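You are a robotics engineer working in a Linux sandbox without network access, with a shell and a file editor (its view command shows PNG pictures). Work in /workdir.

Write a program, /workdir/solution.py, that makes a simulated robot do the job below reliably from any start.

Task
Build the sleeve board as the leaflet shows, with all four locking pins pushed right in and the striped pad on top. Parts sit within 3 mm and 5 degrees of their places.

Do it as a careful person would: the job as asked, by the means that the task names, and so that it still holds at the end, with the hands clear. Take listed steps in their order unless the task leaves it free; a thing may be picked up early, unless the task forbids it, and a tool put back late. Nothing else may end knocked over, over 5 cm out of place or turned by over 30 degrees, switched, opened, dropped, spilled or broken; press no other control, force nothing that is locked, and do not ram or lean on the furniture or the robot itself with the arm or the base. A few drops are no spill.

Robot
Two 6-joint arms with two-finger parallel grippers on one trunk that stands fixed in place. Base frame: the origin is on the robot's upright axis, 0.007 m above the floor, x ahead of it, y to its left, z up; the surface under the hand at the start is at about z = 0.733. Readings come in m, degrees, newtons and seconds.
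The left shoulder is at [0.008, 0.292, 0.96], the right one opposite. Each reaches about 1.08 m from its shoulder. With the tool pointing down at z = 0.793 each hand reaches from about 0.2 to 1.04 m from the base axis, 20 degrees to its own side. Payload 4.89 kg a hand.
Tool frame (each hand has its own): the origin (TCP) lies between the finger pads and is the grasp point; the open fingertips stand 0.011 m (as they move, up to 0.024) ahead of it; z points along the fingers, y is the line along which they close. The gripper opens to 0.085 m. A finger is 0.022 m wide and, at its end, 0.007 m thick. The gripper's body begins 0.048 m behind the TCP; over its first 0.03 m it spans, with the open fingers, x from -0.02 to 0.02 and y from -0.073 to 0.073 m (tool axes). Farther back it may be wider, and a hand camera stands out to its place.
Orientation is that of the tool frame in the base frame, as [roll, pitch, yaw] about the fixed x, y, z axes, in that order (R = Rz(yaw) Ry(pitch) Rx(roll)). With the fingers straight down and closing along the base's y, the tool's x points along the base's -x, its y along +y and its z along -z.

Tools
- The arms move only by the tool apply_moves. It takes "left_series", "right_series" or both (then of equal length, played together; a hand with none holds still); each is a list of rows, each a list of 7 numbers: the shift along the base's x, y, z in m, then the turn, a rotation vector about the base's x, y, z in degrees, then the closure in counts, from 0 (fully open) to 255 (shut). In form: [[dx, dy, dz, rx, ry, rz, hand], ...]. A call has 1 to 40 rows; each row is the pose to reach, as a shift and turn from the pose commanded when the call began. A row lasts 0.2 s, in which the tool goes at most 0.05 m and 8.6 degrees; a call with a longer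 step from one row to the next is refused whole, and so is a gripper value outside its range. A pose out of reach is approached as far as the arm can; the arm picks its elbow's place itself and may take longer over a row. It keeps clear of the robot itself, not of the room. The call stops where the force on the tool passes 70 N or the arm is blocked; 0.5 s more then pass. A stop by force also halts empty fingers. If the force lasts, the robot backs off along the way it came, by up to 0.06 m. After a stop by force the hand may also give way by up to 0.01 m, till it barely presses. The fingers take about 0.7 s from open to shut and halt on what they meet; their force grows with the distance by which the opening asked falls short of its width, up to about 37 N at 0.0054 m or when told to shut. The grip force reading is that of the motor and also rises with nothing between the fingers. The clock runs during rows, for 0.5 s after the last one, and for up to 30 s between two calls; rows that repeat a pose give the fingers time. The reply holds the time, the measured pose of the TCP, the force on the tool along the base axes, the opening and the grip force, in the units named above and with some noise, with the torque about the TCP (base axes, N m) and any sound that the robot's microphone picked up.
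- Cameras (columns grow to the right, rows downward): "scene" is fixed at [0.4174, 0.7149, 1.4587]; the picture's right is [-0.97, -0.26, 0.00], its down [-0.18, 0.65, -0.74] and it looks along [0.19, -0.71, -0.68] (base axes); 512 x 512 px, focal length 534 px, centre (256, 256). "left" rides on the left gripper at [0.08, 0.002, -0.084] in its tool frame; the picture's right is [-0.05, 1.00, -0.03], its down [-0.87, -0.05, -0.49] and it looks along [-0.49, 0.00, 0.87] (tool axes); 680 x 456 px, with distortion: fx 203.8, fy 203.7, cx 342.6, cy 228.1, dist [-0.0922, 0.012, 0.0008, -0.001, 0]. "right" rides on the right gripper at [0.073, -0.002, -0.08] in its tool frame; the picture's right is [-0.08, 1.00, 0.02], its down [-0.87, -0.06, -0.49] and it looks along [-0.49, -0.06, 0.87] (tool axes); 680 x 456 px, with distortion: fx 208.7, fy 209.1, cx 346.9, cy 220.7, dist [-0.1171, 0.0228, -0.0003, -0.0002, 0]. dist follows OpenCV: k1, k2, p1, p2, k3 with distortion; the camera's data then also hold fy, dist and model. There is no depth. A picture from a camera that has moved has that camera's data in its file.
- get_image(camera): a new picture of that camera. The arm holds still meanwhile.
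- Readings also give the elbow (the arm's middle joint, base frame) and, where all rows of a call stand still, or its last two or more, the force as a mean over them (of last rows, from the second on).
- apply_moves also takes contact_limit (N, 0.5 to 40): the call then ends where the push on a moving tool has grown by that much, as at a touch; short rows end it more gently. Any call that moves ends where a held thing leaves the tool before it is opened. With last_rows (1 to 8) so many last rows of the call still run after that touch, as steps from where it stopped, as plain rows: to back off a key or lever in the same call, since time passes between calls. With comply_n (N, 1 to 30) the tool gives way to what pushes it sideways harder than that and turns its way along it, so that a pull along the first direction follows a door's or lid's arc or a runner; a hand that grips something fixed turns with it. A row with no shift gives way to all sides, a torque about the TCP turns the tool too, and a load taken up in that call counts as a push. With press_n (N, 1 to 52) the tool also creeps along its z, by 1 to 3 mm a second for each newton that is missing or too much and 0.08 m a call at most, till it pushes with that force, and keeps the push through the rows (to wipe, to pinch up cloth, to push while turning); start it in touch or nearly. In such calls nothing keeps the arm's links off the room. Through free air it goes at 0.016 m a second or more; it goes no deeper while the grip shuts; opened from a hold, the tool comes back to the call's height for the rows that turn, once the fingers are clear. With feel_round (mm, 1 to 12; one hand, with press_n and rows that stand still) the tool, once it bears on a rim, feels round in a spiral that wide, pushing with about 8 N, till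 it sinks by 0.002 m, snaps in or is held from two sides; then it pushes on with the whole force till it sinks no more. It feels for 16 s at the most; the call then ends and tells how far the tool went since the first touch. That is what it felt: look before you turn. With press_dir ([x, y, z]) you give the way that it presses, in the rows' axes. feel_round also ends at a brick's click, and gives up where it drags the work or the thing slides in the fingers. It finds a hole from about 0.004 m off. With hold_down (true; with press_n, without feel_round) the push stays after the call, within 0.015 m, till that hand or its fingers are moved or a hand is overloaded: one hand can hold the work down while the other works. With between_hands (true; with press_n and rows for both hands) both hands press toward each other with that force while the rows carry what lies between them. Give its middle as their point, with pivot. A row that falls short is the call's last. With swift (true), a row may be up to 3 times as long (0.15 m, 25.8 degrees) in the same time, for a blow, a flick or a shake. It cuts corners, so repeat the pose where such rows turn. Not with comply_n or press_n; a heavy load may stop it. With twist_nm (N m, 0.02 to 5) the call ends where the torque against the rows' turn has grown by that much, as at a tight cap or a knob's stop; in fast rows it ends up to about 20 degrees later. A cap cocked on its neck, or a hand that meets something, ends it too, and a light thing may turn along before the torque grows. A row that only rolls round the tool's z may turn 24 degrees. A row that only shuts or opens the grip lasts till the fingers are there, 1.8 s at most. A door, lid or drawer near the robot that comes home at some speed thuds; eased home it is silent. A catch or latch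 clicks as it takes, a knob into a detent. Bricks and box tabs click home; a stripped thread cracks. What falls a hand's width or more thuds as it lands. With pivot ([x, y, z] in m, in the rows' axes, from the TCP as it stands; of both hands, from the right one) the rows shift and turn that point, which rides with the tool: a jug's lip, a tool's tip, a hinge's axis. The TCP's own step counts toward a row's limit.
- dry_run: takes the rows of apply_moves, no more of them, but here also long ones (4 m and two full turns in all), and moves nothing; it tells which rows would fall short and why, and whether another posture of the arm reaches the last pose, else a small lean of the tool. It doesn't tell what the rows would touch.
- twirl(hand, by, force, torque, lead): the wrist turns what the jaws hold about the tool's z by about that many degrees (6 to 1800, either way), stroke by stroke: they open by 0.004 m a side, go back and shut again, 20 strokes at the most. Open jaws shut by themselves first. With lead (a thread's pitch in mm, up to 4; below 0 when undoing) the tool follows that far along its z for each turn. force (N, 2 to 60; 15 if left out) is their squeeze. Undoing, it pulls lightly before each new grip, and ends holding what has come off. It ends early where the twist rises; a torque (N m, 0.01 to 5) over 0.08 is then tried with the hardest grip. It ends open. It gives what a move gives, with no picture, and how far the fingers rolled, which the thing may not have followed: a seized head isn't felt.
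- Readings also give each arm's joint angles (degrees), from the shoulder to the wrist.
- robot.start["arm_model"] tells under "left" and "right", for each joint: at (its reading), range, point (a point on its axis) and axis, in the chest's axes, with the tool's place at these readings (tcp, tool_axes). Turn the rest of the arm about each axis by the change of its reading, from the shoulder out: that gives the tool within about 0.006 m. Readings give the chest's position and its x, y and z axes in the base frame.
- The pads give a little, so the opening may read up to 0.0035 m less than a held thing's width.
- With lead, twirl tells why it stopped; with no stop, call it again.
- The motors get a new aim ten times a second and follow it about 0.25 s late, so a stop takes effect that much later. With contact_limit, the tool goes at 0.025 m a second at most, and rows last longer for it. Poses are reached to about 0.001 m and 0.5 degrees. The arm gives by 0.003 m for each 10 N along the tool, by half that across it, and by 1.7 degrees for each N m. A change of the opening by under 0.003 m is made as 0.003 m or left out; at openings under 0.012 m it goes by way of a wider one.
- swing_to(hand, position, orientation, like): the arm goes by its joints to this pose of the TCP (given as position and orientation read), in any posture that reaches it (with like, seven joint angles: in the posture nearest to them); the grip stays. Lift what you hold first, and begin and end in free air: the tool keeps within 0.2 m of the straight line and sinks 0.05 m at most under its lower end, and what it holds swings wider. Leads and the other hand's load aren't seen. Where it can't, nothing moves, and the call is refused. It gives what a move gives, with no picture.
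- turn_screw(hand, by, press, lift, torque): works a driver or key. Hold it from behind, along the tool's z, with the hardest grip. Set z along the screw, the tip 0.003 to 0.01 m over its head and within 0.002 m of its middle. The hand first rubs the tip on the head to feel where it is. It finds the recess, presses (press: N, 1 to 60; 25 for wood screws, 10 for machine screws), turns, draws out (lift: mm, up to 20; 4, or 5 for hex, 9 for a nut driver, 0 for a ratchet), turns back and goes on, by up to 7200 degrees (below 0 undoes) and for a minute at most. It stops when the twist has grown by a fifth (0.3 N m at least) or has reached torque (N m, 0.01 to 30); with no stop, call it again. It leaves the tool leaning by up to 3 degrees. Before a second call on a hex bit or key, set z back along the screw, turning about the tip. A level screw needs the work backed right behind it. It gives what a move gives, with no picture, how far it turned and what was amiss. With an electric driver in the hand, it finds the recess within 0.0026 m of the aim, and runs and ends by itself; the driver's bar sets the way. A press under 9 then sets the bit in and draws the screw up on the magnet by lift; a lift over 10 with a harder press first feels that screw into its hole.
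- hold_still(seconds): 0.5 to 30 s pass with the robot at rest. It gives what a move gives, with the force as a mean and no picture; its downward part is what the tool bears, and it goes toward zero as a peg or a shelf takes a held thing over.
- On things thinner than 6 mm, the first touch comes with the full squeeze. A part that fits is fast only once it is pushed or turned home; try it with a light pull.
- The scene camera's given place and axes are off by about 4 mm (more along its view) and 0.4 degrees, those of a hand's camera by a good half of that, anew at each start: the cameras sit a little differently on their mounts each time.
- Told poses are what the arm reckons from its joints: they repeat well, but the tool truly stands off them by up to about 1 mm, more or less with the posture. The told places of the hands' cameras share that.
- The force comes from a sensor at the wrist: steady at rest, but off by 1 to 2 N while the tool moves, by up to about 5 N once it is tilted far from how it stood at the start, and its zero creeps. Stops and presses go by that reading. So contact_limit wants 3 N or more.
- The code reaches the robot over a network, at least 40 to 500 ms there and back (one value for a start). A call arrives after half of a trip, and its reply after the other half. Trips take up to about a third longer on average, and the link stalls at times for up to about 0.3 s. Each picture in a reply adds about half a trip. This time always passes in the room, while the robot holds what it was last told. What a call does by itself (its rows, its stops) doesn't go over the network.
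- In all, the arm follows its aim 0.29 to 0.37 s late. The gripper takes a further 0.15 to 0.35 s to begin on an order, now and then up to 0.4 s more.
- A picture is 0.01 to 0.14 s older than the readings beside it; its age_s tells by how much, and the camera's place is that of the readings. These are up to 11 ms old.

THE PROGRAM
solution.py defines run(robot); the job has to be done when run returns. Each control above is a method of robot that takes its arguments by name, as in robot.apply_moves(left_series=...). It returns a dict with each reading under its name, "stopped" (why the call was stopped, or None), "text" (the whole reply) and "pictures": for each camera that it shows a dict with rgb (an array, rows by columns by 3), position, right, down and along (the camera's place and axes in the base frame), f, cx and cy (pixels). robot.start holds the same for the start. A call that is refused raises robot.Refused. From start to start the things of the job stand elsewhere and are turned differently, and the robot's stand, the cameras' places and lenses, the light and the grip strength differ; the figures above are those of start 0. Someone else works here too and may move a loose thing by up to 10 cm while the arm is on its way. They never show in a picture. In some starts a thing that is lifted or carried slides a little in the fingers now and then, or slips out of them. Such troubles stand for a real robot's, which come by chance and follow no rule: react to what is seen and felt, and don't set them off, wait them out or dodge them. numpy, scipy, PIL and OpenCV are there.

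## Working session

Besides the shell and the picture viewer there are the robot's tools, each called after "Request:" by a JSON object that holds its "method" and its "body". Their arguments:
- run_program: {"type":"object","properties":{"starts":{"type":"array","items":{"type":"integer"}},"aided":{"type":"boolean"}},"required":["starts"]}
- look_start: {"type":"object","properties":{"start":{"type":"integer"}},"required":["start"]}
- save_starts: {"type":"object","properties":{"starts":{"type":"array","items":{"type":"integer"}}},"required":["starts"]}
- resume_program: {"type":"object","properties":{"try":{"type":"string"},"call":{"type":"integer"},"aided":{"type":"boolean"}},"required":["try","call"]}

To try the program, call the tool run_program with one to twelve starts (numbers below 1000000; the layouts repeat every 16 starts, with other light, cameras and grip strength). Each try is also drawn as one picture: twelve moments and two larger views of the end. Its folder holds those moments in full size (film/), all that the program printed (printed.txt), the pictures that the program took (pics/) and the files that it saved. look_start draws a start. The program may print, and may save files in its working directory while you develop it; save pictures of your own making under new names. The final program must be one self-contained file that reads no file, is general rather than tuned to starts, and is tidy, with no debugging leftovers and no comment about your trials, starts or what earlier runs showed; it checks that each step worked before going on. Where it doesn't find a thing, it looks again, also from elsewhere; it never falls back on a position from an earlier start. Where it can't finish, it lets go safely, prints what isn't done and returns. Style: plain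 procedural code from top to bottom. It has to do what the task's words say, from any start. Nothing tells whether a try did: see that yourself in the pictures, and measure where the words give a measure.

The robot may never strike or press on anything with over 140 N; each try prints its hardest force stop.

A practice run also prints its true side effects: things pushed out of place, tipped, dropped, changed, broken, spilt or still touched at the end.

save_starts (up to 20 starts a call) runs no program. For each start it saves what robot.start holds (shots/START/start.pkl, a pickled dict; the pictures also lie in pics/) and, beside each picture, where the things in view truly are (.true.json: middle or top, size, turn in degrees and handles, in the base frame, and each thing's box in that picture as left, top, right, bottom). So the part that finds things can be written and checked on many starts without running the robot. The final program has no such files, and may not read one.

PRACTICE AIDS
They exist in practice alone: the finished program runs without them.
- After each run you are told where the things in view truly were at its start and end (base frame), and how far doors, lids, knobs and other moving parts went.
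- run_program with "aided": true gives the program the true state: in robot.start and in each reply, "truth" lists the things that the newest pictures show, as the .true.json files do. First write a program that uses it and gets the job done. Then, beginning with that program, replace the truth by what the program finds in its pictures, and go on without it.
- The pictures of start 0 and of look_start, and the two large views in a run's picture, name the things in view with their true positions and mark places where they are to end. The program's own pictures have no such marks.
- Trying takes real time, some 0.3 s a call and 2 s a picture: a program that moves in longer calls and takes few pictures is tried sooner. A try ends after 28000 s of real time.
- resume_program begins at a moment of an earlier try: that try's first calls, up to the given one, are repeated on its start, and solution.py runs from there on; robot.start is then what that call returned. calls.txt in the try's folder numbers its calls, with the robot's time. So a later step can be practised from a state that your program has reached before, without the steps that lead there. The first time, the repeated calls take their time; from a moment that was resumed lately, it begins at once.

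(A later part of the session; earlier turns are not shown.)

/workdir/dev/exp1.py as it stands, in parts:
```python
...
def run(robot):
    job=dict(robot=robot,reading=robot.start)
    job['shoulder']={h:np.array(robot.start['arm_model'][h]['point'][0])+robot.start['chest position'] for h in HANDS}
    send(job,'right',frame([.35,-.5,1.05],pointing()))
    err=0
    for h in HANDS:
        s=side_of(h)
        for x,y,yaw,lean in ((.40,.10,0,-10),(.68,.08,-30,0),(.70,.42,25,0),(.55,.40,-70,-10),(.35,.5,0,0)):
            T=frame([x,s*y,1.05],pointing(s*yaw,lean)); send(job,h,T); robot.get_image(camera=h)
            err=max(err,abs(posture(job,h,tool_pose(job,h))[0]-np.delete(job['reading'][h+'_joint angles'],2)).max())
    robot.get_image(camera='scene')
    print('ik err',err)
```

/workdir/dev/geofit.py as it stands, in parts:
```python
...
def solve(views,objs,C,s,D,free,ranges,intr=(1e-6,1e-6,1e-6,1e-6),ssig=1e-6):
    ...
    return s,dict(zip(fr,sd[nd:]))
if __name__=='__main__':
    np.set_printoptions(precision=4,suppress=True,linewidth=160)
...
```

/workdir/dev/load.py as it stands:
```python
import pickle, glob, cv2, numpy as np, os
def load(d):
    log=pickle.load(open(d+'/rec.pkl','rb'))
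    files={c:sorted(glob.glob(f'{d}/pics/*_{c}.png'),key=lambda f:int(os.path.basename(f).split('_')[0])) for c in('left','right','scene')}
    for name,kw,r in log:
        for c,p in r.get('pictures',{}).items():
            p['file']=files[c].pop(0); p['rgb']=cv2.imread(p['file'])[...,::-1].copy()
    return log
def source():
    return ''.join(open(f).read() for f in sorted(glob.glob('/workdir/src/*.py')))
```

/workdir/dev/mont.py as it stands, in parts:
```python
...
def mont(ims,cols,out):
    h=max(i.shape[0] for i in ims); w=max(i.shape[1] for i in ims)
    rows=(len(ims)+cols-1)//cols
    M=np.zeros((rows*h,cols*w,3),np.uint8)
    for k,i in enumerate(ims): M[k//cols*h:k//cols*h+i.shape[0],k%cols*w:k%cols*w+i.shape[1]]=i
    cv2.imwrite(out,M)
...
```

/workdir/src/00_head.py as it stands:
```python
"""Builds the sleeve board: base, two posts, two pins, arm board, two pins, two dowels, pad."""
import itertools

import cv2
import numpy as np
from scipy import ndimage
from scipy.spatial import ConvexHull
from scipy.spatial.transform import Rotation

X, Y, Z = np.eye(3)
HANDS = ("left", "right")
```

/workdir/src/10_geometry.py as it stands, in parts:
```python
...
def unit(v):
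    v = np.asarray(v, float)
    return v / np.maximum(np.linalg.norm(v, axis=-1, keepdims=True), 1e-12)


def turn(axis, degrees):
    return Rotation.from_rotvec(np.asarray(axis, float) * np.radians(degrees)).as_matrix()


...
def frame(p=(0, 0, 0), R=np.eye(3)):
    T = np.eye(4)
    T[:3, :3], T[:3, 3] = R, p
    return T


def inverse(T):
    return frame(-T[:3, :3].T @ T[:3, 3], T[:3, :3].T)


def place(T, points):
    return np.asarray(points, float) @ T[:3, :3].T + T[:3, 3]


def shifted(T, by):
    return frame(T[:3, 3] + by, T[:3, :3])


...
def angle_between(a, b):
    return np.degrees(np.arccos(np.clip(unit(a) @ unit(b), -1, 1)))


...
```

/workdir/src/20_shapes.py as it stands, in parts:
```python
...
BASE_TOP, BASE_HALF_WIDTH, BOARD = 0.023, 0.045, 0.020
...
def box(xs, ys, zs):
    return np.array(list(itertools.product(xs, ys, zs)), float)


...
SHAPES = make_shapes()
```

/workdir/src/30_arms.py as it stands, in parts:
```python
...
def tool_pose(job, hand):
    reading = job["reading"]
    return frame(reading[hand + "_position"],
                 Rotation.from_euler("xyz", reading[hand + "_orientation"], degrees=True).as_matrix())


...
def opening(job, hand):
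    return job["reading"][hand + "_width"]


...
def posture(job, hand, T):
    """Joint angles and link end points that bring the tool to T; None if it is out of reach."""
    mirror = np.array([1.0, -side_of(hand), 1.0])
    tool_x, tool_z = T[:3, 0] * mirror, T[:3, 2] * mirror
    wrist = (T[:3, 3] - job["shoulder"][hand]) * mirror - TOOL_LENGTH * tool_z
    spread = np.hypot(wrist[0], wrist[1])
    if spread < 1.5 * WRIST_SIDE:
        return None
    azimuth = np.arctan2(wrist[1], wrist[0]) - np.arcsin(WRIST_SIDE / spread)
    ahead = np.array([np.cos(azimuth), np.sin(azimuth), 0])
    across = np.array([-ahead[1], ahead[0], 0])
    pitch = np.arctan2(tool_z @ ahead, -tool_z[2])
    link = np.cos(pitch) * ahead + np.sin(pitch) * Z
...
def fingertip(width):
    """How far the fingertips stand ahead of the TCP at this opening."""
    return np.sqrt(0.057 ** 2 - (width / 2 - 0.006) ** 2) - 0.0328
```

View /workdir/v/a.png

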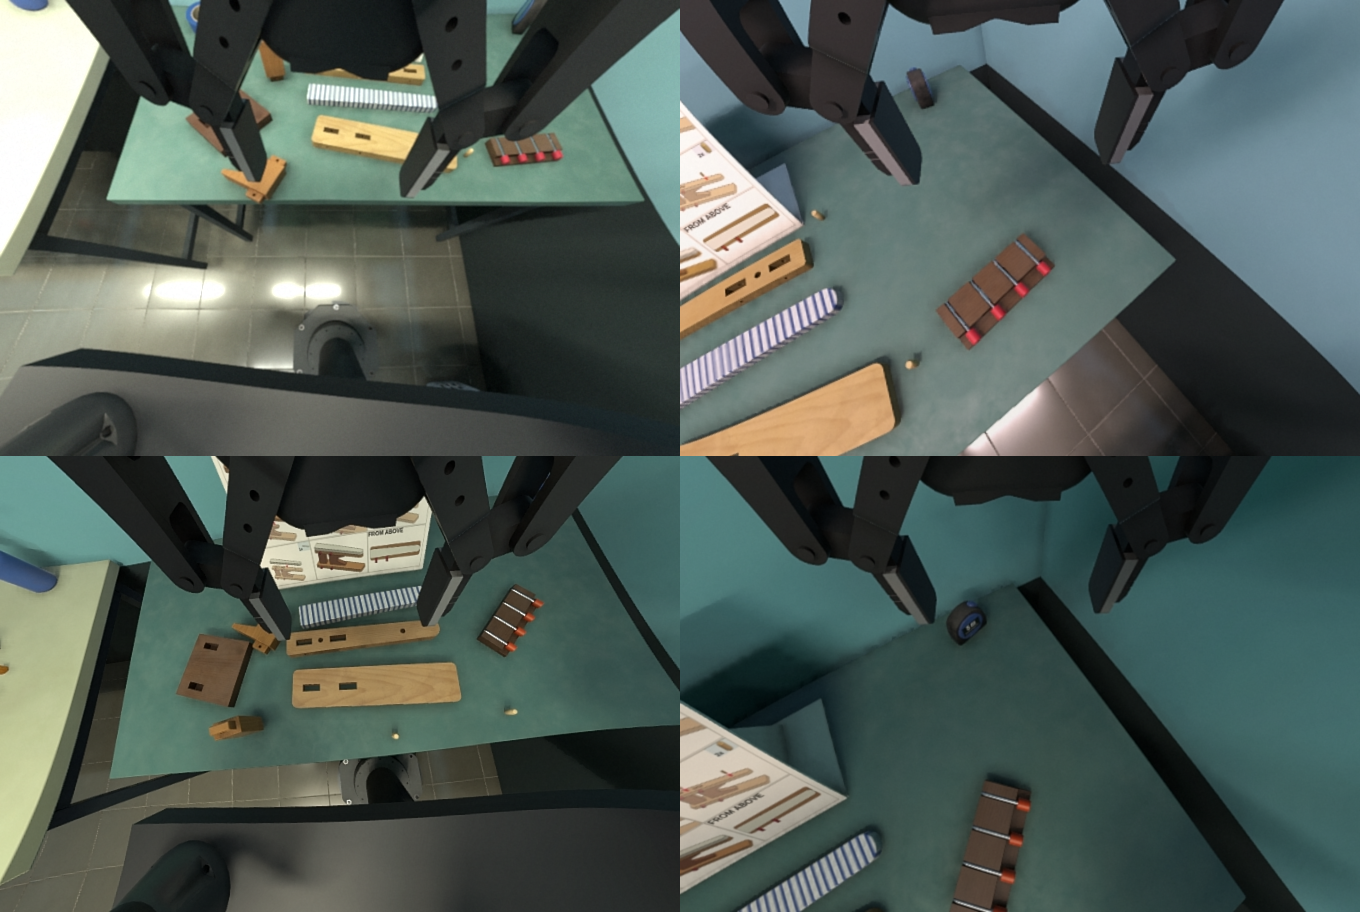

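```bash
cd /workdir && cat >> src/30_arms.py <<'EOF'
def hand_pieces(width):
    """The fingers (first two), their links and the gripper's body as boxes in the tool frame."""
    tip, y = fingertip(width), width / 2

    def taper(half, near, near_z, far, far_z):
        return np.stack([box((-half, half), near, (near_z,)), box((-half, half), far, (far_z,))],
                        1).reshape(8, 3)

    finger = [taper(0.011, (y, y + 0.015), tip - 0.038, (y, y + 0.008), tip),
              taper(0.014, (y + 0.006, y + 0.032), tip - 0.066, (y + 0.002, y + 0.022), tip - 0.036),
              taper(0.020, (0.006, y + 0.030), -0.090, (y + 0.002, y + 0.022), tip - 0.040)]
    return ([piece * (1, side, 1) for piece in finger for side in (-1, 1)]
            + [box((-0.032, 0.032), (-0.032, 0.032), (-0.090, -0.070)),
               box((-0.040, 0.040), (-0.045, 0.045), (-0.170, -0.090))])


EOF
cat > src/40_views.py <<'EOF'
# ---------------------------------------------------------------- pictures

def camera_pose(job, view):
    """Where the camera truly was: its told place, corrected by the measured error of its mount."""
    error = job["mount"][view["hand"]] + view["error"]
    return view["told"] @ frame(error[:3], Rotation.from_rotvec(error[3:]).as_matrix())


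def to_pixels(view, q):
    """Pixels of points in the camera's frame, and whether they lie in the picture."""
    lens = view["lens"]
    depth = np.maximum(q[..., 2], np.hypot(q[..., 0], q[..., 1]) / 3 + 1e-6)
    x, y = q[..., 0] / depth, q[..., 1] / depth
    k1, k2, p1, p2, k3 = lens["dist"]
    r = x * x + y * y
    gain = 1 + r * (k1 + r * (k2 + r * k3))
    u = lens["f"] * (x * gain + 2 * p1 * x * y + p2 * (r + 2 * x * x)) + lens["cx"] - 0.5
    v = lens["fy"] * (y * gain + p1 * (r + 2 * y * y) + 2 * p2 * x * y) + lens["cy"] - 0.5
    rows, columns = lens["rgb"].shape[:2]
    return np.stack([u, v], -1), (r < 4) & (u > 6) & (u < columns - 7) & (v > 6) & (v < rows - 7)


def project(job, view, points):
    """Pixels of points in the base frame, and whether the picture shows them past the fingers."""
    pixels, inside = to_pixels(view, place(inverse(camera_pose(job, view)), points))
    return pixels, inside & (pixel_values(view["free"], pixels) > 0)


def pixel_values(image, pixels):
    at = np.clip(np.rint(pixels).astype(int), 0, np.array(image.shape[1::-1]) - 1)
    return image[at[..., 1], at[..., 0]]


def outline_mask(view, pieces):
    """The pixels that convex pieces, given in the camera's frame, cover."""
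    mask = np.zeros(view["lens"]["rgb"].shape[:2], np.uint8)
    for piece in pieces:
        if len(piece) <= 12:
            piece = ((piece[:, None] + piece[None]) / 2).reshape(-1, 3)
        piece = piece[piece[:, 2] > 0]
        if len(piece) > 2:
            pixels = np.rint(to_pixels(view, piece)[0]).astype(np.int32)
            cv2.fillConvexPoly(mask, cv2.convexHull(pixels), 1)
    return mask


def mask_fingers(job, view):
    T = inverse(camera_pose(job, view)) @ view["tool"]
    fingers = outline_mask(view, [place(T, piece) for piece in hand_pieces(view["width"])])
    margin = 7 if view["hand"] in job["calibrated"] else 21
    view["free"] = 1 - cv2.dilate(fingers, cv2.getStructuringElement(cv2.MORPH_ELLIPSE, (margin,) * 2))
    return fingers


def make_view(job, hand, picture):
    u, _, vt = np.linalg.svd(np.array([picture["right"], picture["down"], picture["along"]]).T)
    rgb = picture["rgb"].astype(np.float32)
    view = dict(hand=hand, lens=picture, told=frame(picture["position"], u @ vt), error=np.zeros(6),
                tool=tool_pose(job, hand), width=opening(job, hand), light=rgb ** 2)
    fingers = cv2.erode(mask_fingers(job, view), np.ones((25, 25), np.uint8)) > 0
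    logs = np.log(cv2.GaussianBlur(rgb, (0, 0), 0.8) + 4)
    tint = logs[..., [0, 2]] - logs[..., [1]]
    view["redness"], view["blueness"] = (tint - np.median(tint[fingers], 0)).transpose(2, 0, 1)
    view["brightness"] = logs.mean(2)
    return view


def take_view(job, hand):
    return make_view(job, hand, job["robot"].get_image(camera=hand)["pictures"][hand])


# ---------------------------------------------------------------- fitting shapes to edges

def hidden_by(job, thing, eye, points):
    """Which points the thing hides from the eye."""
    shape, T = SHAPES[thing["kind"]], inverse(thing["T"])
    eye, points = place(T, eye) / job["scale"], place(T, points) / job["scale"]
    hidden = np.zeros(len(points), bool)
    near = np.linalg.norm(np.cross(unit(points - eye), eye), axis=1) < shape["radius"]
    for solid in shape["solids"] if near.any() else ():
        a = solid[:, :3] @ eye + solid[:, 3] + 3e-4
        b = points[near] @ solid[:, :3].T + solid[:, 3] + 3e-4
        t = a / np.where(abs(a - b) < 1e-12, 1e-12, a - b)
        hidden[near] |= np.where(b < a, t, 0).max(1).clip(0) < np.where(b > a, t, 1).min(1).clip(None, 1)
    return hidden


def visible_edges(job, view, name):
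    """Samples on those edges of a thing that this view should show, and the edges' directions."""
    thing = job["things"][name]
    shape, T = SHAPES[thing["kind"]], thing["T"]
    eye = camera_pose(job, view)[:3, 3]
    points = place(T, shape["points"] * job["scale"])
    toward = unit(eye - points) @ T[:3, :3]
    low, high = np.sort([(toward * shape[n]).sum(1) for n in ("n1", "n2")], 0)
    shown = np.where(shape["sharp"], (high > 0.2) & ((low < 0) | (low > 0.15)), low * high < 0)
    index = np.flatnonzero(shown & project(job, view, points)[1])
    for other in job["things"].values():
        index = index[~hidden_by(job, other, eye, points[index])]
    return points[index], shape["along"][index] @ T[:3, :3].T


def edge_normals(job, view, points, along):
    pixels = project(job, view, points)[0]
    tangent = project(job, view, points + 1e-4 * along)[0] - pixels
    return pixels, unit(tangent)[:, ::-1] * (-1, 1)


def edge_offsets(view, pixels, normals, span):
    """How far along its normal each sample lies from the picture's edge, and that edge's contrast."""
    steps = np.arange(-span - 1.5, span + 1.6, 0.5)
    profile = 0
    for aside in (-1, 0, 1):
        at = pixels + aside * normals[:, ::-1] * (-1, 1)
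        at = (at[:, None] + normals[:, None] * steps[:, None]).astype(np.float32)
        profile = profile + cv2.remap(view["light"], at, None, cv2.INTER_CUBIC).clip(1) / 3
    slope = np.linalg.norm(profile[:, 3:] - profile[:, :-3], axis=2)
    contrast = np.linalg.norm(np.sqrt(profile[:, 4:-1]) - np.sqrt(profile[:, 1:-4]), axis=2)
    steps = steps[1:-4] + 0.75
    contrast *= (slope[:, 1:-1] >= slope[:, :-2]) & (slope[:, 1:-1] > slope[:, 2:])
    best = (np.sqrt(contrast) * np.exp(-0.5 * (steps / span) ** 2)).argmax(1)
    rows = np.arange(len(best))
    before, peak, after = (slope[rows, best + k] for k in range(3))
    fraction = (before - after) / np.minimum(before - 2 * peak + after, -1e-6)
    return steps[best] + 0.25 * fraction.clip(-1, 1), contrast[rows, best]


def edge_support(job, views, name):
    """The share of a thing's edges that the views show where they are expected."""
    found = []
    for view in views:
        points, along = visible_edges(job, view, name)
        if len(points):
            offsets, contrast = edge_offsets(view, *edge_normals(job, view, points, along), 3)
            found += list((abs(offsets) < 1.0) & (contrast > 7))
    return sum(found) / max(len(found), 10)


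def freedom(names, pivot, shift, degrees):
    """Things that move as one in a fit, by about so much along and about the axes of the pivot."""
    return dict(names=names, pivot=pivot, moved=np.zeros(6),
                spread=np.r_[np.broadcast_to(shift, 3), np.radians(np.broadcast_to(degrees, 3))])


def resting(job, names, sink=0.0008, tilt=0.1):
    pivot = frame(job["things"][names[0]]["T"][:3, 3])
    return freedom(names, pivot, (0.01, 0.01, sink), (tilt, tilt, 8))


def move_things(job, names, change):
    for name in names:
        job["things"][name]["T"] = change @ job["things"][name]["T"]


def fit(job, views, groups, spans=(6, 4, 3, 2, 2), calibrate=False):
    """Moves the groups of things till their edges lie on those in the views.

    With calibrate, the cameras' mounts, the kit's scale and the table's height are fitted too."""
    first_view, first_mount = 6 * len(groups), 6 * (len(groups) + len(views))
    loose = 1.0 if calibrate else 1e-5
    wobble = np.repeat([3e-4, 5e-4], 3) * (1.0 if len(views) > 1 else 1e-3)
    spread = np.concatenate([group["spread"] for group in groups] + [wobble] * len(views)
                            + [loose * np.repeat([0.004, 0.005], 3)] * 2 + [loose * np.array([0.1, 0.03])])
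    for view in views:
        view["error"] = np.zeros(6)
    for span in spans:
        state = np.concatenate([group["moved"] for group in groups] + [view["error"] for view in views]
                               + [job["mount"][hand] * calibrate for hand in HANDS] + [np.zeros(2)])
        H, b = np.diag(spread ** -2.0), -state / spread ** 2
        for (v, view), (g, group) in itertools.product(enumerate(views), enumerate(groups)):
            for name in group["names"]:
                points, along = visible_edges(job, view, name)
                if len(points) < 3:
                    continue
                pixels, normals = edge_normals(job, view, points, along)
                offsets, contrast = edge_offsets(view, pixels, normals, span)
                nudged = project(job, view, points + 1e-5 * np.eye(3)[:, None])[0]
                gain = ((nudged - pixels) * normals).sum(2).T / 1e-5

                def effect(T):
                    return np.c_[gain @ T[:3, :3], np.cross(points - T[:3, 3], gain) @ T[:3, :3]]

                foot = np.r_[job["things"][name]["T"][:2, 3], job["table"]]
                by_camera = -effect(camera_pose(job, view))
                J = np.c_[effect(group["pivot"]), by_camera, by_camera,
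                          (gain * (points - foot)).sum(1), gain[:, 2]]
                starts = 6 * g, first_view + 6 * v, first_mount + 6 * HANDS.index(view["hand"])
                columns = np.r_[np.add.outer(starts, np.arange(6)).ravel(), -2, -1]
                weight = (np.clip(contrast / 12 - 0.35, 0, 1) / ((0.25 * span) ** 2 + 1.5 * offsets ** 2)
                          * np.minimum(np.linalg.norm(gain, axis=1) / 1200, 1))
                H[np.ix_(columns, columns)] += J.T @ (J * weight[:, None])
                b[columns] += J.T @ (weight * offsets)
        step = spread * np.linalg.solve(H * np.outer(spread, spread), b * spread)
        steps = iter(step[:-2].reshape(-1, 6))
        for group, change in zip(groups, steps):
            pivot = group["pivot"] @ frame(change[:3], Rotation.from_rotvec(change[3:]).as_matrix())
            move_things(job, group["names"], pivot @ inverse(group["pivot"]))
            group.update(pivot=pivot, moved=group["moved"] + change)
        for view, change in zip(views, steps):
            view["error"] = view["error"] + change
        if calibrate:
            for hand, change in zip(HANDS, steps):
                job["mount"][hand] = job["mount"][hand] + change
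            for thing in job["things"].values():
                thing["T"] = shifted(thing["T"], Z * (step[-1] + step[-2] * (thing["T"][2, 3] - job["table"])))
            job["scale"] *= 1 + step[-2]
            job["table"] += step[-1]


EOF
cat > dev/t1.py <<'EOF'
import sys; sys.path.insert(0,'/workdir/dev')
from load import *; from mont import mont
exec(source())
np.set_printoptions(precision=2,suppress=True,linewidth=200)
KIND={'base board':'base','arm board':'arm','striped pad':'pad','straight post':'post','knee post':'knee','locking pin':'pin','dowel':'dowel','post holder':'holder','pin rest':'rest'}
def truth_things(tr,s):
    out={}
    for t in tr:
        k=KIND.get(t['name'])
        if not k: continue
        T=frame(t['centre'],turn(Z,t['yaw']))
        if k in('base','arm','pad','holder','rest'): T[2,3]-=t['size'][2]/2
        if k=='knee': T=T@frame(R=turn(X,90) if t['tilt']>60 else turn(Y,t['tilt']))@frame([-.036*s,0,0])
        if k=='pin': T=T@frame(R=turn(X,-90))@frame([0,0,-.04*s])
        n=k if k not in('pin','dowel') else k+str(sum(a.startswith(k) for a in out))
        out[n]=dict(kind=k,T=T)
    return out
def setup(d):
    L=load(d); job=dict(mount={h:np.zeros(6) for h in HANDS},calibrated=set(),things={}); views=[]; tr={}
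    job['shoulder']={h:np.array(L[0][2]['arm_model'][h]['point'][0])+L[0][2]['chest position'] for h in HANDS}
    for n,k,r in L:
        if 'left_position' in r: job['reading']=r
        for t in r.get('truth',[]):
            if not any(a==t['name'] and np.linalg.norm(np.array(b)-t['centre'])<.01 for a,b in tr): tr[(t['name'],tuple(t['centre']))]=t
        for c,p in r.get('pictures',{}).items():
            if c!='scene': views.append(make_view(job,c,p))
    return job,views,list(tr.values())
def overlay(job,v,names=None,k=2):
    im=cv2.resize(v['lens']['rgb'][...,::-1],None,fx=k,fy=k,interpolation=cv2.INTER_CUBIC)
    cs,_=cv2.findContours(cv2.resize(v['free'],None,fx=k,fy=k),cv2.RETR_LIST,cv2.CHAIN_APPROX_NONE); cv2.drawContours(im,cs,-1,(255,128,0),1)
    for n in names or job['things']:
        p,a=visible_edges(job,v,n)
        if len(p):
            px,nr=edge_normals(job,v,p,a); o,c=edge_offsets(v,px,nr,3)
            for q,b,cc in zip(px,o,c): im[int((q[1]+.5)*k),int((q[0]+.5)*k)]=(0,255,0) if abs(b)<1 and cc>7 else (255,0,255)
    return im[::-1,::-1].copy()
if __name__=='__main__':
  for s in (0,2,3,4,5,7,8,9):
    job,views,tr=setup(f'runs/006_start{s}')
    b=[t for t in tr if t['name']=='base board'][0]; job['scale']=s0=b['size'][0]/.38; job['table']=z0=b['foot_top_z'][0]
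    job['things']=truth_things(tr,s0)
    fit(job,views,[resting(job,[n],1e-5,.01) for n in job['things']],(6,4,3,2,2),True)
    print(s,'ds',round(job['scale']/s0-1,4),'dz',round((job['table']-z0)*1000,1),job['mount']['left'][:3]*1000,job['mount']['right'][:3]*1000,*[f'{n}:{edge_support(job,views,n):.2f}' for n in job['things'] if n[-1] not in '123'])
    for h in HANDS:
        out=[]
        for n in ('base','arm','post','dowel0','pin0','holder','rest','pad','table'):
            vals=[]
            for v in views:
                if v['hand']!=h: continue
                th=job['things'].get('base' if n=='table' else n)
                if th is None: continue
                T=inverse(camera_pose(job,v))@th['T']; m=outline_mask(v,[place(T,p*s0) for p in SHAPES[th['kind']]['pieces'][:1]])
                m=cv2.dilate(m,np.ones((21,21)))-m if n=='table' else cv2.erode(m,np.ones((3,3)))
                m=(m>0)&(v['free']>0); g=(v['redness']<-.15)&(v['blueness']<0)&(v['free']>0)
                vals.append(np.c_[v['redness'][m],v['blueness'][m],v['brightness'][m]-np.median(v['brightness'][g])])
            if vals: out.append(n[:4]+'%d,%d,%d'%tuple(np.nan_to_num(np.median(np.vstack(vals),0))*100))
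        print('   ',*out)
  job['calibrated']=set(HANDS)
  for v in views: mask_fingers(job,v)
  mont([overlay(job,views[i])[:600] for i in (5,10)],1,'v/a.png')
EOF
export OPENBLAS_NUM_THREADS=1; time python3 dev/t1.py
```

```text
0 ds 0.0006 dz -2.7 [ 2.76 -3.12 -3.52] [-1.96  0.17  0.79] base:0.90 post:0.83 knee:0.87 arm:0.82 pin0:0.70 dowel0:0.81 pad:0.67 rest:0.87 holder:0.89
    base29,-33,13 arm28,-33,6 post40,-36,-33 dowe16,-33,-3 pin094,-18,-32 hold37,-22,-38 rest32,-25,-43 pad3,2,19 tabl-20,-22,-13
    base28,-31,34 arm27,-32,28 post45,-43,-50 dowe18,-31,17 pin095,-20,-14 hold41,-20,-4 rest35,-33,-31 pad6,1,35 tabl-6,-20,8
2 ds -0.0034 dz 0.6 [-0.26 -1.01 -0.15] [ 0.2  -0.32 -3.86] base:0.85 post:0.89 knee:0.95 arm:0.77 pin0:0.66 dowel0:0.78 pad:0.61 rest:0.87 holder:0.99
    base37,-30,44 arm36,-30,25 post45,-35,-33 dowe25,-29,74 pin0117,25,0 hold37,-26,-19 rest43,-19,-4 pad1,2,31 tabl-15,-22,-6
    base32,-29,58 arm32,-30,43 post42,-40,-98 dowe24,-28,21 pin0104,9,-1 hold39,-28,-46 rest39,-24,-15 pad5,0,44 tabl-6,-18,6
3 ds -0.0012 dz 0.5 [-2.11  1.32  2.09] [1.1  3.1  2.82] base:0.88 post:0.85 knee:0.90 arm:0.79 pin0:0.67 dowel0:0.82 pad:0.70 rest:0.82 holder:0.99
    base21,-37,27 arm22,-38,8 post39,-46,-38 dowe20,-30,6 pin089,8,-17 hold31,-17,-38 rest23,-17,-30 pad1,3,37 tabl-16,-10,-2
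    base25,-41,0 arm25,-43,0 post46,-59,-36 dowe10,-29,-2 pin0113,7,0 hold33,-22,-12 rest31,-26,0 pad3,3,0 tabl-11,-10,0
4 ds -0.0033 dz -0.9 [ 1.18 -0.1   2.77] [-0.83 -1.85 -4.5 ] base:0.79 post:0.85 knee:0.81 arm:0.85 pin0:0.52 dowel0:0.77 pad:0.62 rest:0.78 holder:0.96
    base30,-49,34 arm30,-51,24 post33,-37,-26 dowe7,-36,-2 pin087,-42,-51 hold31,-20,-5 rest30,-25,-20 pad2,3,44 tabl-23,-23,-12
    base40,-50,51 arm40,-51,43 post45,-43,-43 dowe21,-43,13 pin0101,-22,-5 hold44,-27,-15 rest42,-26,0 pad8,0,47 tabl-15,-30,3
5 ds -0.0025 dz -0.8 [-0.87 -1.48 -0.08] [-0.13  1.42 -5.16] base:0.96 post:0.95 knee:0.94 arm:0.94 pin0:0.60 dowel0:0.82 pad:0.81 rest:0.81 holder:0.98
    base28,-33,32 arm28,-33,25 post26,-42,-47 dowe14,-28,25 pin082,-42,-11 hold29,-20,-4 rest23,-19,-36 pad0,5,49 tabl-19,-6,-5
    base30,-35,43 arm32,-36,34 post26,-53,-62 dowe18,-32,5 pin094,-42,-25 hold31,-24,-11 rest32,-19,-15 pad3,3,53 tabl-18,-8,-7
7 ds -0.0001 dz -0.1 [-0.01 -0.16 -0.16] [ 1.17  0.73 -0.61] base:0.92 post:0.88 knee:0.91 arm:0.85 pin0:0.70 dowel0:0.84 pad:0.66 holder:1.00 rest:0.86
    base29,-58,9 arm30,-60,-17 post32,-64,-52 dowe10,-38,-17 pin0108,-47,-62 hold26,-39,-24 rest32,-23,-63 pad0,5,34 tabl-21,-11,-11
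    base36,-37,43 arm37,-40,26 post36,-47,-34 dowe18,-27,36 pin0105,-7,-11 hold31,-27,-3 rest37,-14,-34 pad6,2,53 tabl-7,-13,21
8 ds -0.001 dz -2.1 [-1.09 -0.08 -0.72] [-1.31 -1.62  0.91] base:0.86 post:0.81 knee:0.87 arm:0.86 pin0:0.65 dowel0:0.77 pad:0.63 rest:0.87 holder:0.91
    base23,-34,56 arm24,-35,47 post29,-39,-48 dowe11,-36,17 pin096,15,6 hold29,-21,-20 rest35,-16,-26 pad-1,5,28 tabl-23,-26,-2
    base40,-43,77 arm36,-42,55 post48,-54,-40 dowe19,-39,12 pin0115,5,22 hold40,-28,-1 rest47,-23,-10 pad10,-1,64 tabl-8,-32,18
9 ds -0.0012 dz -0.1 [-1.24  0.9  -2.12] [-1.4   0.82  3.19] base:0.92 post:0.89 knee:0.55 arm:0.82 pin0:0.69 dowel0:0.84 pad:0.63 rest:0.83 holder:0.92
    base30,-39,34 arm30,-39,26 post45,-30,-28 dowe19,-33,28 pin086,1,-4 hold33,-17,-4 rest30,-14,-30 pad2,3,30 tabl-19,-13,-14
    base38,-44,42 arm34,-46,36 post54,-41,-17 dowe35,-42,57 pin097,-6,-10 hold45,-27,21 rest44,-22,-17 pad8,-2,53 tabl-4,-21,9
numpy/_core/fromnumeric.py:3860: RuntimeWarning: Mean of empty slice.
  return _methods._mean(a, axis=axis, dtype=dtype,
numpy/_core/_methods.py:144: RuntimeWarning: invalid value encountered in divide
  ret = ret.dtype.type(ret / rcount)

real	0m20.612s
user	0m20.270s
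sys	0m0.256s
```

View /workdir/v/a.png

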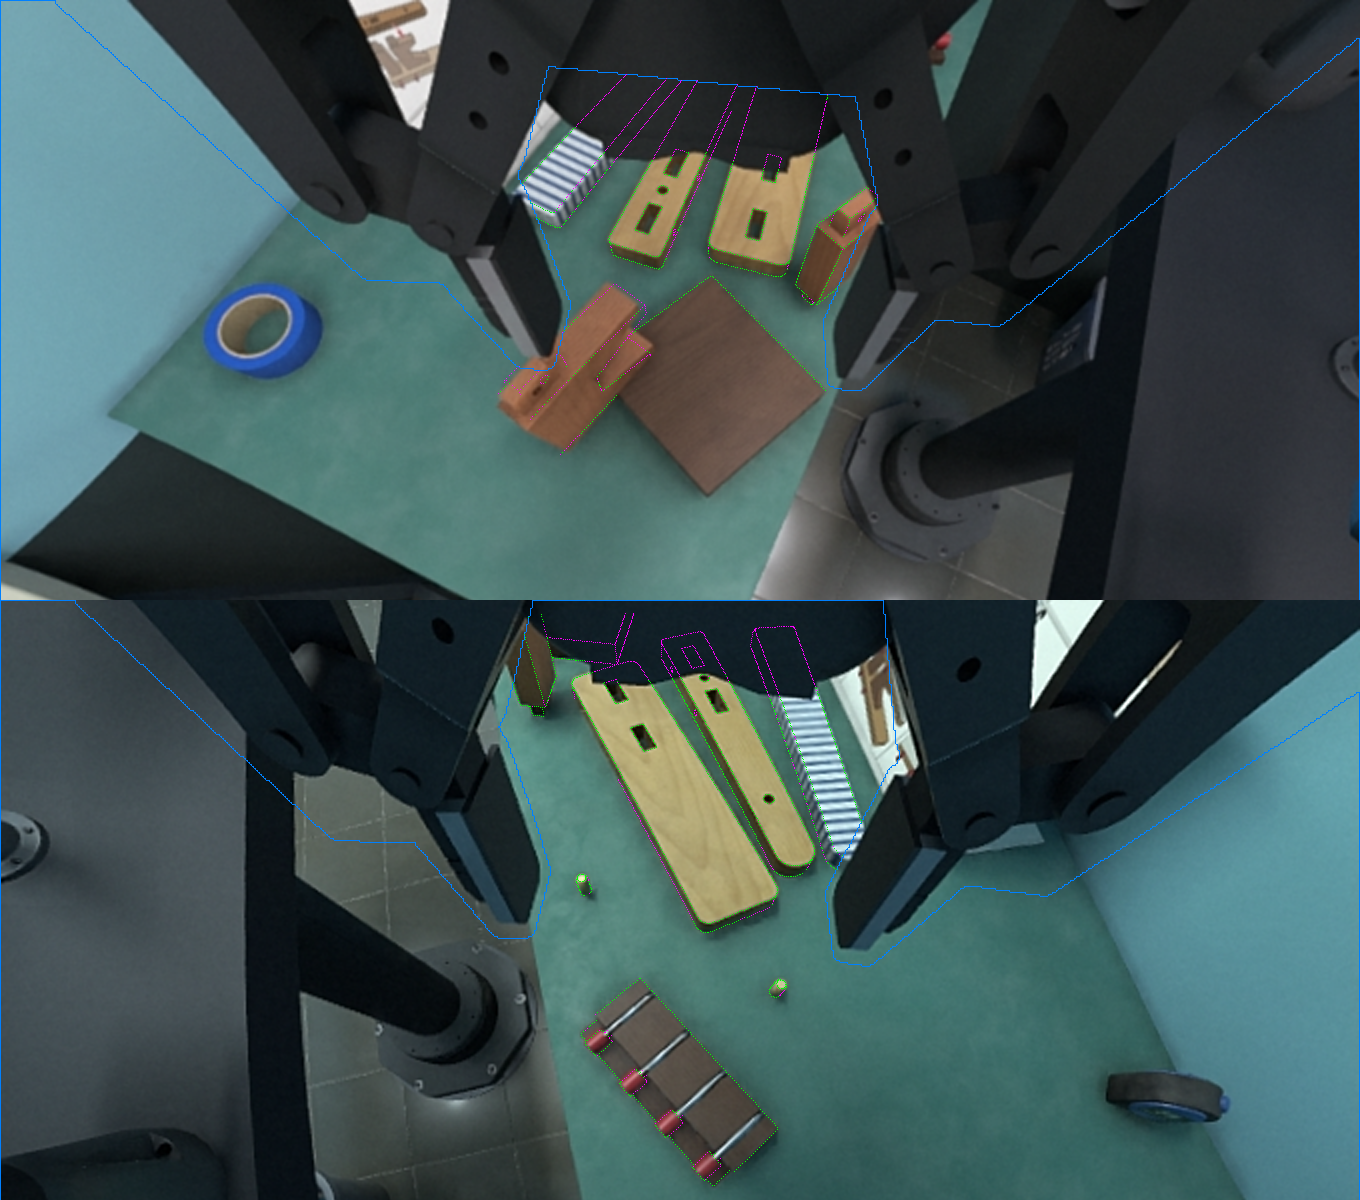

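```bash
cd /workdir && python3 - <<'EOF'
import re
p='src/30_arms.py'; s=open(p).read()
s=s.replace("""            + [box((-0.032, 0.032), (-0.032, 0.032), (-0.090, -0.070)),
               box((-0.040, 0.040), (-0.045, 0.045), (-0.170, -0.090))])""","""            + [box((-0.020, 0.020), (-0.030, 0.030), (-0.075, -0.047)),
               box((-0.039, 0.039), (-0.043, 0.043), (-0.170, -0.072))])""")
open(p,'w').write(s)
p='src/40_views.py'; s=open(p).read()
a=s.index('def make_view'); b=s.index('def take_view')
s=s[:a]+'''def colour_classes(job, view, rgb, fingers):
    """Masks of table, wood, pin heads and stripes, with colours taken relative to the table's."""
    logs = np.log(cv2.GaussianBlur(rgb, (0, 0), 0.8) + 2)
    tint = logs[..., [0, 2]] - logs[..., [1]]
    spots = box(np.arange(0.3, 0.9, 0.01), np.arange(-0.55, 0.55, 0.01), (job["table"],))
    pixels, shown = project(job, view, spots)
    samples = pixel_values(tint, pixels[shown])
    red, blue = (samples - np.median(tint[fingers], 0)).T
    samples = samples[(red < 0.05) & (red + blue < -0.08)]
    if len(samples) > 100:
        job["table_tint"][view["hand"]].append(np.median(samples, 0))
    known = job["table_tint"][view["hand"]] or [np.median(tint[fingers], 0) - 0.2]
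    red, blue = (tint - np.median(known, 0)).transpose(2, 0, 1)
    grey = np.log(rgb[..., 0] + 8)
    busy = cv2.blur(abs(grey - cv2.GaussianBlur(grey, (0, 0), 2.5)), (5, 5))
    mean_red, mean_blue = cv2.blur(red, (3, 3)), cv2.blur(blue, (3, 3))
    return dict(table=(red < 0.12) & (red > -0.35) & (abs(blue) < 0.15) & (red + blue < 0.2),
                wood=(red > 0.17) & (red - blue > 0.2) & (red < 0.9),
                red=(red > 0.75) & (red + blue > 0.45),
                stripes=(busy > 0.05) & (mean_red + mean_blue > 0.17) & (mean_red - mean_blue < 0.3))


def edge_map(rgb):
    """Edge directions as doubled angles, of length 1 on a clear edge and near 0 on plain areas."""
    smooth = cv2.GaussianBlur(rgb, (0, 0), 0.7)
    gv, gu = np.gradient(smooth, axis=(0, 1))
    doubled = np.dstack([(gu * gu - gv * gv).sum(2), 2 * (gu * gv).sum(2)])
    power = (gu * gu + gv * gv).sum(2)
    return doubled / (0.5 * power + 0.5 * cv2.dilate(power, np.ones((3, 3))) + 20)[..., None]


def make_view(job, hand, picture):
    u, _, vt = np.linalg.svd(np.array([picture["right"], picture["down"], picture["along"]]).T)
    rgb = picture["rgb"].astype(np.float32)
    view = dict(hand=hand, lens=picture, told=frame(picture["position"], u @ vt), error=np.zeros(6),
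                tool=tool_pose(job, hand), width=opening(job, hand), light=rgb ** 2, edges=edge_map(rgb))
    fingers = cv2.erode(mask_fingers(job, view), np.ones((45, 45), np.uint8)) > 0
    view["colours"] = colour_classes(job, view, rgb, fingers)
    return view


'''+s[b:]
open(p,'w').write(s)
EOF
cat > src/50_find.py <<'EOF'
# ---------------------------------------------------------------- finding things

AREA = np.array([[0.1, -0.85], [1.25, 0.85]])
COLOUR = dict(pad="stripes", pin="red")
ON_ITS_SIDE = turn(X, 90)
LIES = dict(base=[np.eye(3)], arm=[np.eye(3)], pad=[np.eye(3)], holder=[np.eye(3)], rest=[np.eye(3)],
            post=[np.eye(3), ON_ITS_SIDE, turn(Y, 90)],
            knee=[turn(Y, 13), turn(Y, -4), ON_ITS_SIDE, turn(Y, -90), turn(Y, 90)],
            pin=[turn(Y, 90), turn(Y, 96)], dowel=[np.eye(3), ON_ITS_SIDE])


def grid(cell, z):
    xs, ys = (np.arange(low, high, cell) for low, high in AREA.T)
    return np.stack(np.meshgrid(xs, ys, [z], indexing="ij"), -1)[:, :, 0]


def silhouette(job, view, thing, pieces=slice(None)):
    T = inverse(camera_pose(job, view)) @ thing["T"]
    return outline_mask(view, [place(T, piece * job["scale"])
                               for piece in SHAPES[thing["kind"]]["pieces"][pieces]]) > 0


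def unexplained(job, view):
    """The pixels that show neither the fingers nor a thing that is already found."""
    covered = np.zeros(view["free"].shape, np.uint8)
    for thing in job["things"].values():
        covered |= silhouette(job, view, thing)
    return (view["free"] > 0) & (cv2.dilate(covered, np.ones((3, 3), np.uint8)) == 0)


def votes(job, views, masks, colour, points):
    """The share of the views that show this colour at each point, and how well it is seen."""
    agreed, seen = np.zeros((2,) + points.shape[:-1], np.float32)
    for view, mask in zip(views, masks):
        distance = np.linalg.norm(points - view["told"][:3, 3], axis=-1)
        near = distance < 0.65
        pixels, shown = project(job, view, points[near])
        weight = shown * pixel_values(mask, pixels) * (0.4 / np.maximum(distance[near], 0.2)) ** 2
        seen[near] += weight
        agreed[near] += weight * pixel_values(view["colours"][colour], pixels)
    return agreed / (seen + 0.1), seen


def distance_to(job, thing, points):
    """A lower bound of each point's distance from the thing; below 0 inside it."""
    local = place(inverse(thing["T"]), points) / job["scale"]
    shape = SHAPES[thing["kind"]]
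    distance = np.maximum(shape["corners"].min(0) - local, local - shape["corners"].max(0)).max(-1)
    near = distance < 0.1
    distance[near] = np.min([(local[near] @ solid[:, :3].T + solid[:, 3]).max(-1)
                             for solid in shape["solids"]], 0)
    return distance * job["scale"]


def corners_of(job, thing):
    return place(thing["T"], SHAPES[thing["kind"]]["corners"] * job["scale"])


def guesses(job, views, kind, levels, count):
    """Rough poses at which blobs of the right colour and cross-section lie on these levels."""
    shape, colour = SHAPES[kind], COLOUR.get(kind, "wood")
    body = (shape["pieces"][0] if kind == "pin" else shape["corners"]) * job["scale"]
    cell = 0.004 if np.ptp(body, axis=0).max() > 0.05 else 0.002
    masks = [view["free"] > 0 if kind == "pin" else unexplained(job, view) for view in views]
    found = []
    for level, lie in itertools.product(levels, LIES[kind]):
        low, high = (body @ lie.T).min(0), (body @ lie.T).max(0)
        lying = frame(np.r_[-(low + high)[:2] / 2, job["table"] + level - low[2]], lie)
        tall = high[2] - low[2]
        heights = job["table"] + level + tall * np.array([0.35, 0.75] if tall > 0.05 else [0.7])
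        half = int(np.linalg.norm((high - low)[:2]) / 2 / cell) + 5
        steps = np.arange(-half, half + 1) * cell
        layers = []
        for z in heights:
            spots = box(steps, steps, (z,)).reshape(len(steps), len(steps), 3)
            gap = distance_to(job, dict(kind=kind, T=lying), spots)
            if cell < 0.004:
                gap = np.linalg.norm(spots[..., :2], axis=2) - (high - low)[:2].mean() / 2
            inner, outer = gap < 0, (gap > cell) & (gap < 3.5 * cell)
            layers.append((votes(job, views, masks, colour, grid(cell, z))[0] ** 2,
                           (inner / inner.sum() - outer / outer.sum()).astype(np.float32)))
        yaws = np.arange(0, 360, 360 if cell < 0.004 else 3 if half > 30 else 8)
        best, best_yaw = np.zeros((2,) + layers[0][0].shape, np.float32)
        for yaw in yaws:
            spin = cv2.getRotationMatrix2D((half, half), float(yaw), 1)
            score = sum(cv2.filter2D(layer, -1, cv2.warpAffine(pattern, spin, pattern.shape))
                        for layer, pattern in layers) / len(layers)
            best_yaw[score > best] = yaw
            best = np.maximum(best, score)
        for i, j in np.argwhere((best == ndimage.maximum_filter(best, 11)) & (best > 0.12)):
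            spot = np.r_[AREA[0] + cell * np.array([i, j]), 0]
            found.append((best[i, j], frame(spot, turn(Z, best_yaw[i, j])), lying))
    return sorted(found, key=lambda guess: -guess[0])[:count]


def edge_scores(job, views, kind, poses):
    """For each pose, roughly how well the shape's edges match those in the views."""
    shape, poses = SHAPES[kind], np.array(poses)
    some = slice(None, None, 1 + shape["sharp"].sum() // 250)
    axes = poses[:, :3, :3].transpose(0, 2, 1)
    points = shape["points"][some] * job["scale"] @ axes + poses[:, None, :3, 3]
    along, n1, n2 = (shape[key][some] @ axes for key in ("along", "n1", "n2"))
    total, count = np.zeros((2, len(poses)))
    for view in views:
        toward = camera_pose(job, view)[:3, 3] - points
        front1, front2 = (toward * n1).sum(2) > 0, (toward * n2).sum(2) > 0
        facing = (front1 != front2) | (front1 & shape["sharp"][some])
        pixels, shown = project(job, view, points[facing])
        u, v = unit(project(job, view, points[facing] + 1e-4 * along[facing])[0] - pixels).T
        match = (pixel_values(view["edges"], pixels) * np.c_[v * v - u * u, -2 * u * v]).sum(1)
        total += np.bincount(np.nonzero(facing)[0], match * shown, len(poses))
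        count += np.bincount(np.nonzero(facing)[0], shown, len(poses))
    return total / np.maximum(count, 0.7 * count.max() + 1)


def likeness(job, views, name):
    """How well edges and colour in the views agree with the thing's pose, from 0 to 1."""
    thing = job["things"][name]
    coloured = []
    for view in views:
        shown = silhouette(job, view, thing, slice(1) if thing["kind"] == "pin" else slice(None))
        colours = view["colours"]
        right = (~colours["table"] & ~colours["wood"] if thing["kind"] == "pad"
                 else colours[COLOUR.get(thing["kind"], "wood")])
        coloured += list(right[shown & (view["free"] > 0)])
    return edge_support(job, views, name) * min(1.0, sum(coloured) / (0.8 * len(coloured) + 1))


def nearest_views(job, views, point, count=4):
    showing = [view for view in views if project(job, view, point)[1]]
    return sorted(showing, key=lambda view: np.linalg.norm(view["told"][:3, 3] - point))[:count]


def find(job, views, name, levels=(0.0,)):
    """Looks for a thing anywhere in the views; enters it in the job's things if it is there."""
    kind = name.split()[0]
    job["things"].pop(name, None)
    best = (0.5, None)
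    for _, spot, lying in guesses(job, views, kind, levels, 4 + 2 * len(LIES[kind]) * len(levels)):
        close = nearest_views(job, views, (spot @ lying)[:3, 3])
        yaws = np.arange(0, 360, 180 if SHAPES[kind]["radius"] > 0.15 else 3)
        poses = [spot @ frame(R=turn(Z, yaw)) @ lying for yaw in yaws]
        for index in {0, edge_scores(job, close, kind, poses).argmax()} if close else ():
            thing = job["things"][name] = dict(kind=kind, T=poses[index])
            play = (0.003, 4) if kind in ("knee", "pin") else (0.001, 0.1)
            fit(job, close, [resting(job, [name], *play)], (5, 3, 3, 2))
            quality = likeness(job, close, name)
            del job["things"][name]
            middle = corners_of(job, thing).mean(0, keepdims=True)
            if quality > best[0] and not any(other["kind"] != "rest" and distance_to(job, other, middle) < 0
                                             for other in job["things"].values()):
                best = (quality, thing)
        if best[0] > 0.85:
            break
    if best[1]:
        job["things"][name] = best[1]
    return bool(best[1])


def find_base(job, views):
    """Finds the table's height, the kit's scale and the base board, which the rest builds on."""
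    masks = [view["free"] > 0 for view in views]
    heights = job["table"] + np.arange(-0.03, 0.031, 0.003)
    discord = []
    for z in heights:
        share, seen = votes(job, views, masks, "table", grid(0.006, z + BOARD / 2))
        wood = votes(job, views, masks, "wood", grid(0.006, z + BOARD / 2))[0]
        discord.append((share * wood * seen).sum() / seen.sum())
    job["table"] = heights[np.argmin(discord)]
    tried = []
    for job["scale"] in np.arange(0.88, 1.13, 0.04):
        tried += [(score, job["scale"]) for score, _, _ in guesses(job, views, "base", (0.003,), 1)]
    job["scale"] = max(tried, default=(0, 1.0))[1]
    for _, spot, lying in guesses(job, views, "base", (0.003,), 2):
        before = {key: copy.deepcopy(job[key]) for key in ("scale", "table", "mount")}
        job["things"]["base"] = base = dict(kind="base", T=spot @ lying)
        fit(job, views, [resting(job, ["base"], 1e-5)], (10, 8, 6, 4), calibrate=True)
        poses = [base["T"], base["T"] @ frame(R=turn(Z, 180))]
        base["T"] = poses[edge_scores(job, views, "base", poses).argmax()]
        fit(job, views, [resting(job, ["base"], 1e-5)], (4, 3, 2), calibrate=True)
        if likeness(job, views, "base") > 0.65:
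            return True
        job.update(before, things={})
    return False


EOF
sed -i 's/^import itertools/import copy\nimport itertools/' src/00_head.py
sed -i "s/calibrated=set(),things={})/calibrated=set(),things={},table=.74,scale=1.,table_tint={h:[] for h in HANDS})/" dev/t1.py
cat > dev/t2.py <<'EOF'
from t1 import *
import time
for s in sys.argv[1:]:
    job,views,tr=setup(f'runs/006_start{s}'); t0=time.time()
    b=[t for t in tr if t['name']=='base board'][0]; s0=b['size'][0]/.38; z0=b['foot_top_z'][0]; TT=truth_things(tr,s0)
    ok=find_base(job,views); out=[f'{s} {ok} ds {job["scale"]/s0-1:.4f} dz {job["table"]-z0:.4f} {time.time()-t0:.0f}s']
    for n in ['arm','pad','holder','rest','knee','post','pin 1','pin 2','pin 3','pin 4','dowel 1','dowel 2']+['dowel 3','pin 5','post 2','knee 2','arm 2']:
        t0=time.time(); ok=find(job,views,n,(0.009,) if n[:3]=='pin' else (0.,))
        if n=='rest': fit(job,views,[resting(job,[k],1e-5) for k in job['things']],(4,3,2),True)
        if ok:
            th=job['things'][n]; mid=lambda t:corners_of(job,t).mean(0)
            e,t=min([(np.linalg.norm(mid(t)-mid(th)),t) for t in TT.values() if t['kind']==th['kind']],key=lambda x:x[0]); ax=2 if n[:3]=='pin' or n[:3]=='dow' else 0
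            out.append(f"{n}:{likeness(job,nearest_views(job,views,th['T'][:3,3]),n):.2f}/{e*1000:.0f}/{angle_between(t['T'][:3,ax],th['T'][:3,ax]):.0f}/{time.time()-t0:.0f}s")
        else: out.append(n+':-')
    print(*out)
EOF
export OPENBLAS_NUM_THREADS=1; time (python3 dev/t2.py 0 2 3 4 > /tmp/a.txt & python3 dev/t2.py 5 7 8 9; wait; cat /tmp/a.txt)
```

```text
5 True ds -0.0029 dz -0.0018 7s arm:0.94/2/0/1s pad:0.87/2/0/1s holder:1.00/2/180/1s rest:0.56/37/180/1s knee:0.95/2/0/3s post:0.96/1/179/2s pin 1:0.64/1/2/2s pin 2:0.61/5/5/2s pin 3:0.61/6/7/2s pin 4:0.58/2/3/2s dowel 1:0.79/1/0/1s dowel 2:0.79/1/0/2s dowel 3:0.76/138/90/2s pin 5:0.53/6/6/2s post 2:- knee 2:- arm 2:-
7 True ds -0.0004 dz -0.0005 7s arm:- pad:0.68/2/0/1s holder:0.94/0/180/1s rest:0.60/257/8/2s knee:- post:0.91/1/0/2s pin 1:0.72/2/0/2s pin 2:0.72/1/1/2s pin 3:0.71/2/0/2s pin 4:0.65/2/2/2s dowel 1:0.76/1/0/1s dowel 2:0.68/1/0/1s dowel 3:0.67/116/90/1s pin 5:- post 2:- knee 2:- arm 2:0.98/2/0/1s
8 True ds -0.0002 dz -0.0024 7s arm:0.91/2/0/1s pad:0.76/2/0/1s holder:0.99/4/180/1s rest:0.61/39/180/2s knee:- post:0.93/2/180/2s pin 1:0.64/4/5/2s pin 2:0.65/3/2/2s pin 3:0.59/6/6/2s pin 4:0.60/4/3/2s dowel 1:0.86/2/0/1s dowel 2:0.79/2/0/1s dowel 3:0.70/72/90/1s pin 5:0.57/6/8/2s post 2:- knee 2:- arm 2:-
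9 True ds -0.0016 dz 0.0005 7s arm:0.84/1/0/1s pad:0.74/1/0/1s holder:0.91/1/0/1s rest:0.57/42/180/2s knee:- post:0.90/0/180/2s pin 1:0.67/5/7/2s pin 2:0.66/5/7/2s pin 3:0.69/2/2/2s pin 4:0.59/10/15/2s dowel 1:0.85/1/0/1s dowel 2:0.86/164/90/1s dowel 3:0.82/1/0/2s pin 5:0.65/4/6/2s post 2:0.58/322/170/3s knee 2:0.50/25/10/6s arm 2:-
0 True ds 0.0013 dz -0.0035 7s arm:0.88/3/0/1s pad:0.57/9/178/1s holder:0.99/3/180/1s rest:0.54/43/180/2s knee:- post:0.91/4/0/2s pin 1:0.74/6/4/2s pin 2:0.71/6/2/2s pin 3:0.69/6/2/2s pin 4:0.71/6/3/2s dowel 1:0.78/4/0/2s dowel 2:0.76/4/0/2s dowel 3:0.77/230/90/2s pin 5:- post 2:- knee 2:- arm 2:-
2 True ds -0.0033 dz -0.0011 7s arm:- pad:- holder:0.97/2/0/1s rest:0.75/473/180/2s knee:0.88/1/1/4s post:0.95/1/179/2s pin 1:0.70/2/3/2s pin 2:0.70/2/3/1s pin 3:0.68/3/2/2s pin 4:0.63/1/2/2s dowel 1:0.81/1/0/1s dowel 2:0.75/1/0/2s dowel 3:0.69/178/90/2s pin 5:- post 2:- knee 2:- arm 2:0.97/1/0/1s
3 True ds -0.0020 dz -0.0005 7s arm:- pad:0.80/2/1/1s holder:1.00/1/0/1s rest:0.52/38/180/1s knee:0.93/2/0/3s post:0.81/2/179/2s pin 1:0.74/5/8/2s pin 2:0.65/4/7/2s pin 3:0.69/3/4/2s pin 4:0.67/4/5/2s dowel 1:0.80/77/90/1s dowel 2:0.76/1/0/1s dowel 3:0.81/1/0/2s pin 5:- post 2:- knee 2:0.60/892/67/5s arm 2:-
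4 True ds -0.0032 dz -0.0017 7s arm:0.58/80/1/1s pad:- holder:0.93/2/0/1s rest:0.58/39/180/1s knee:- post:0.92/2/180/2s pin 1:0.72/4/0/2s pin 2:0.69/3/1/2s pin 3:0.66/4/6/2s pin 4:0.62/2/2/2s dowel 1:0.79/2/0/2s dowel 2:0.69/2/0/2s dowel 3:0.69/199/90/2s pin 5:0.65/13/29/2s post 2:- knee 2:- arm 2:-
real	2m42.284s
user	5m18.107s
sys	0m2.001s
```

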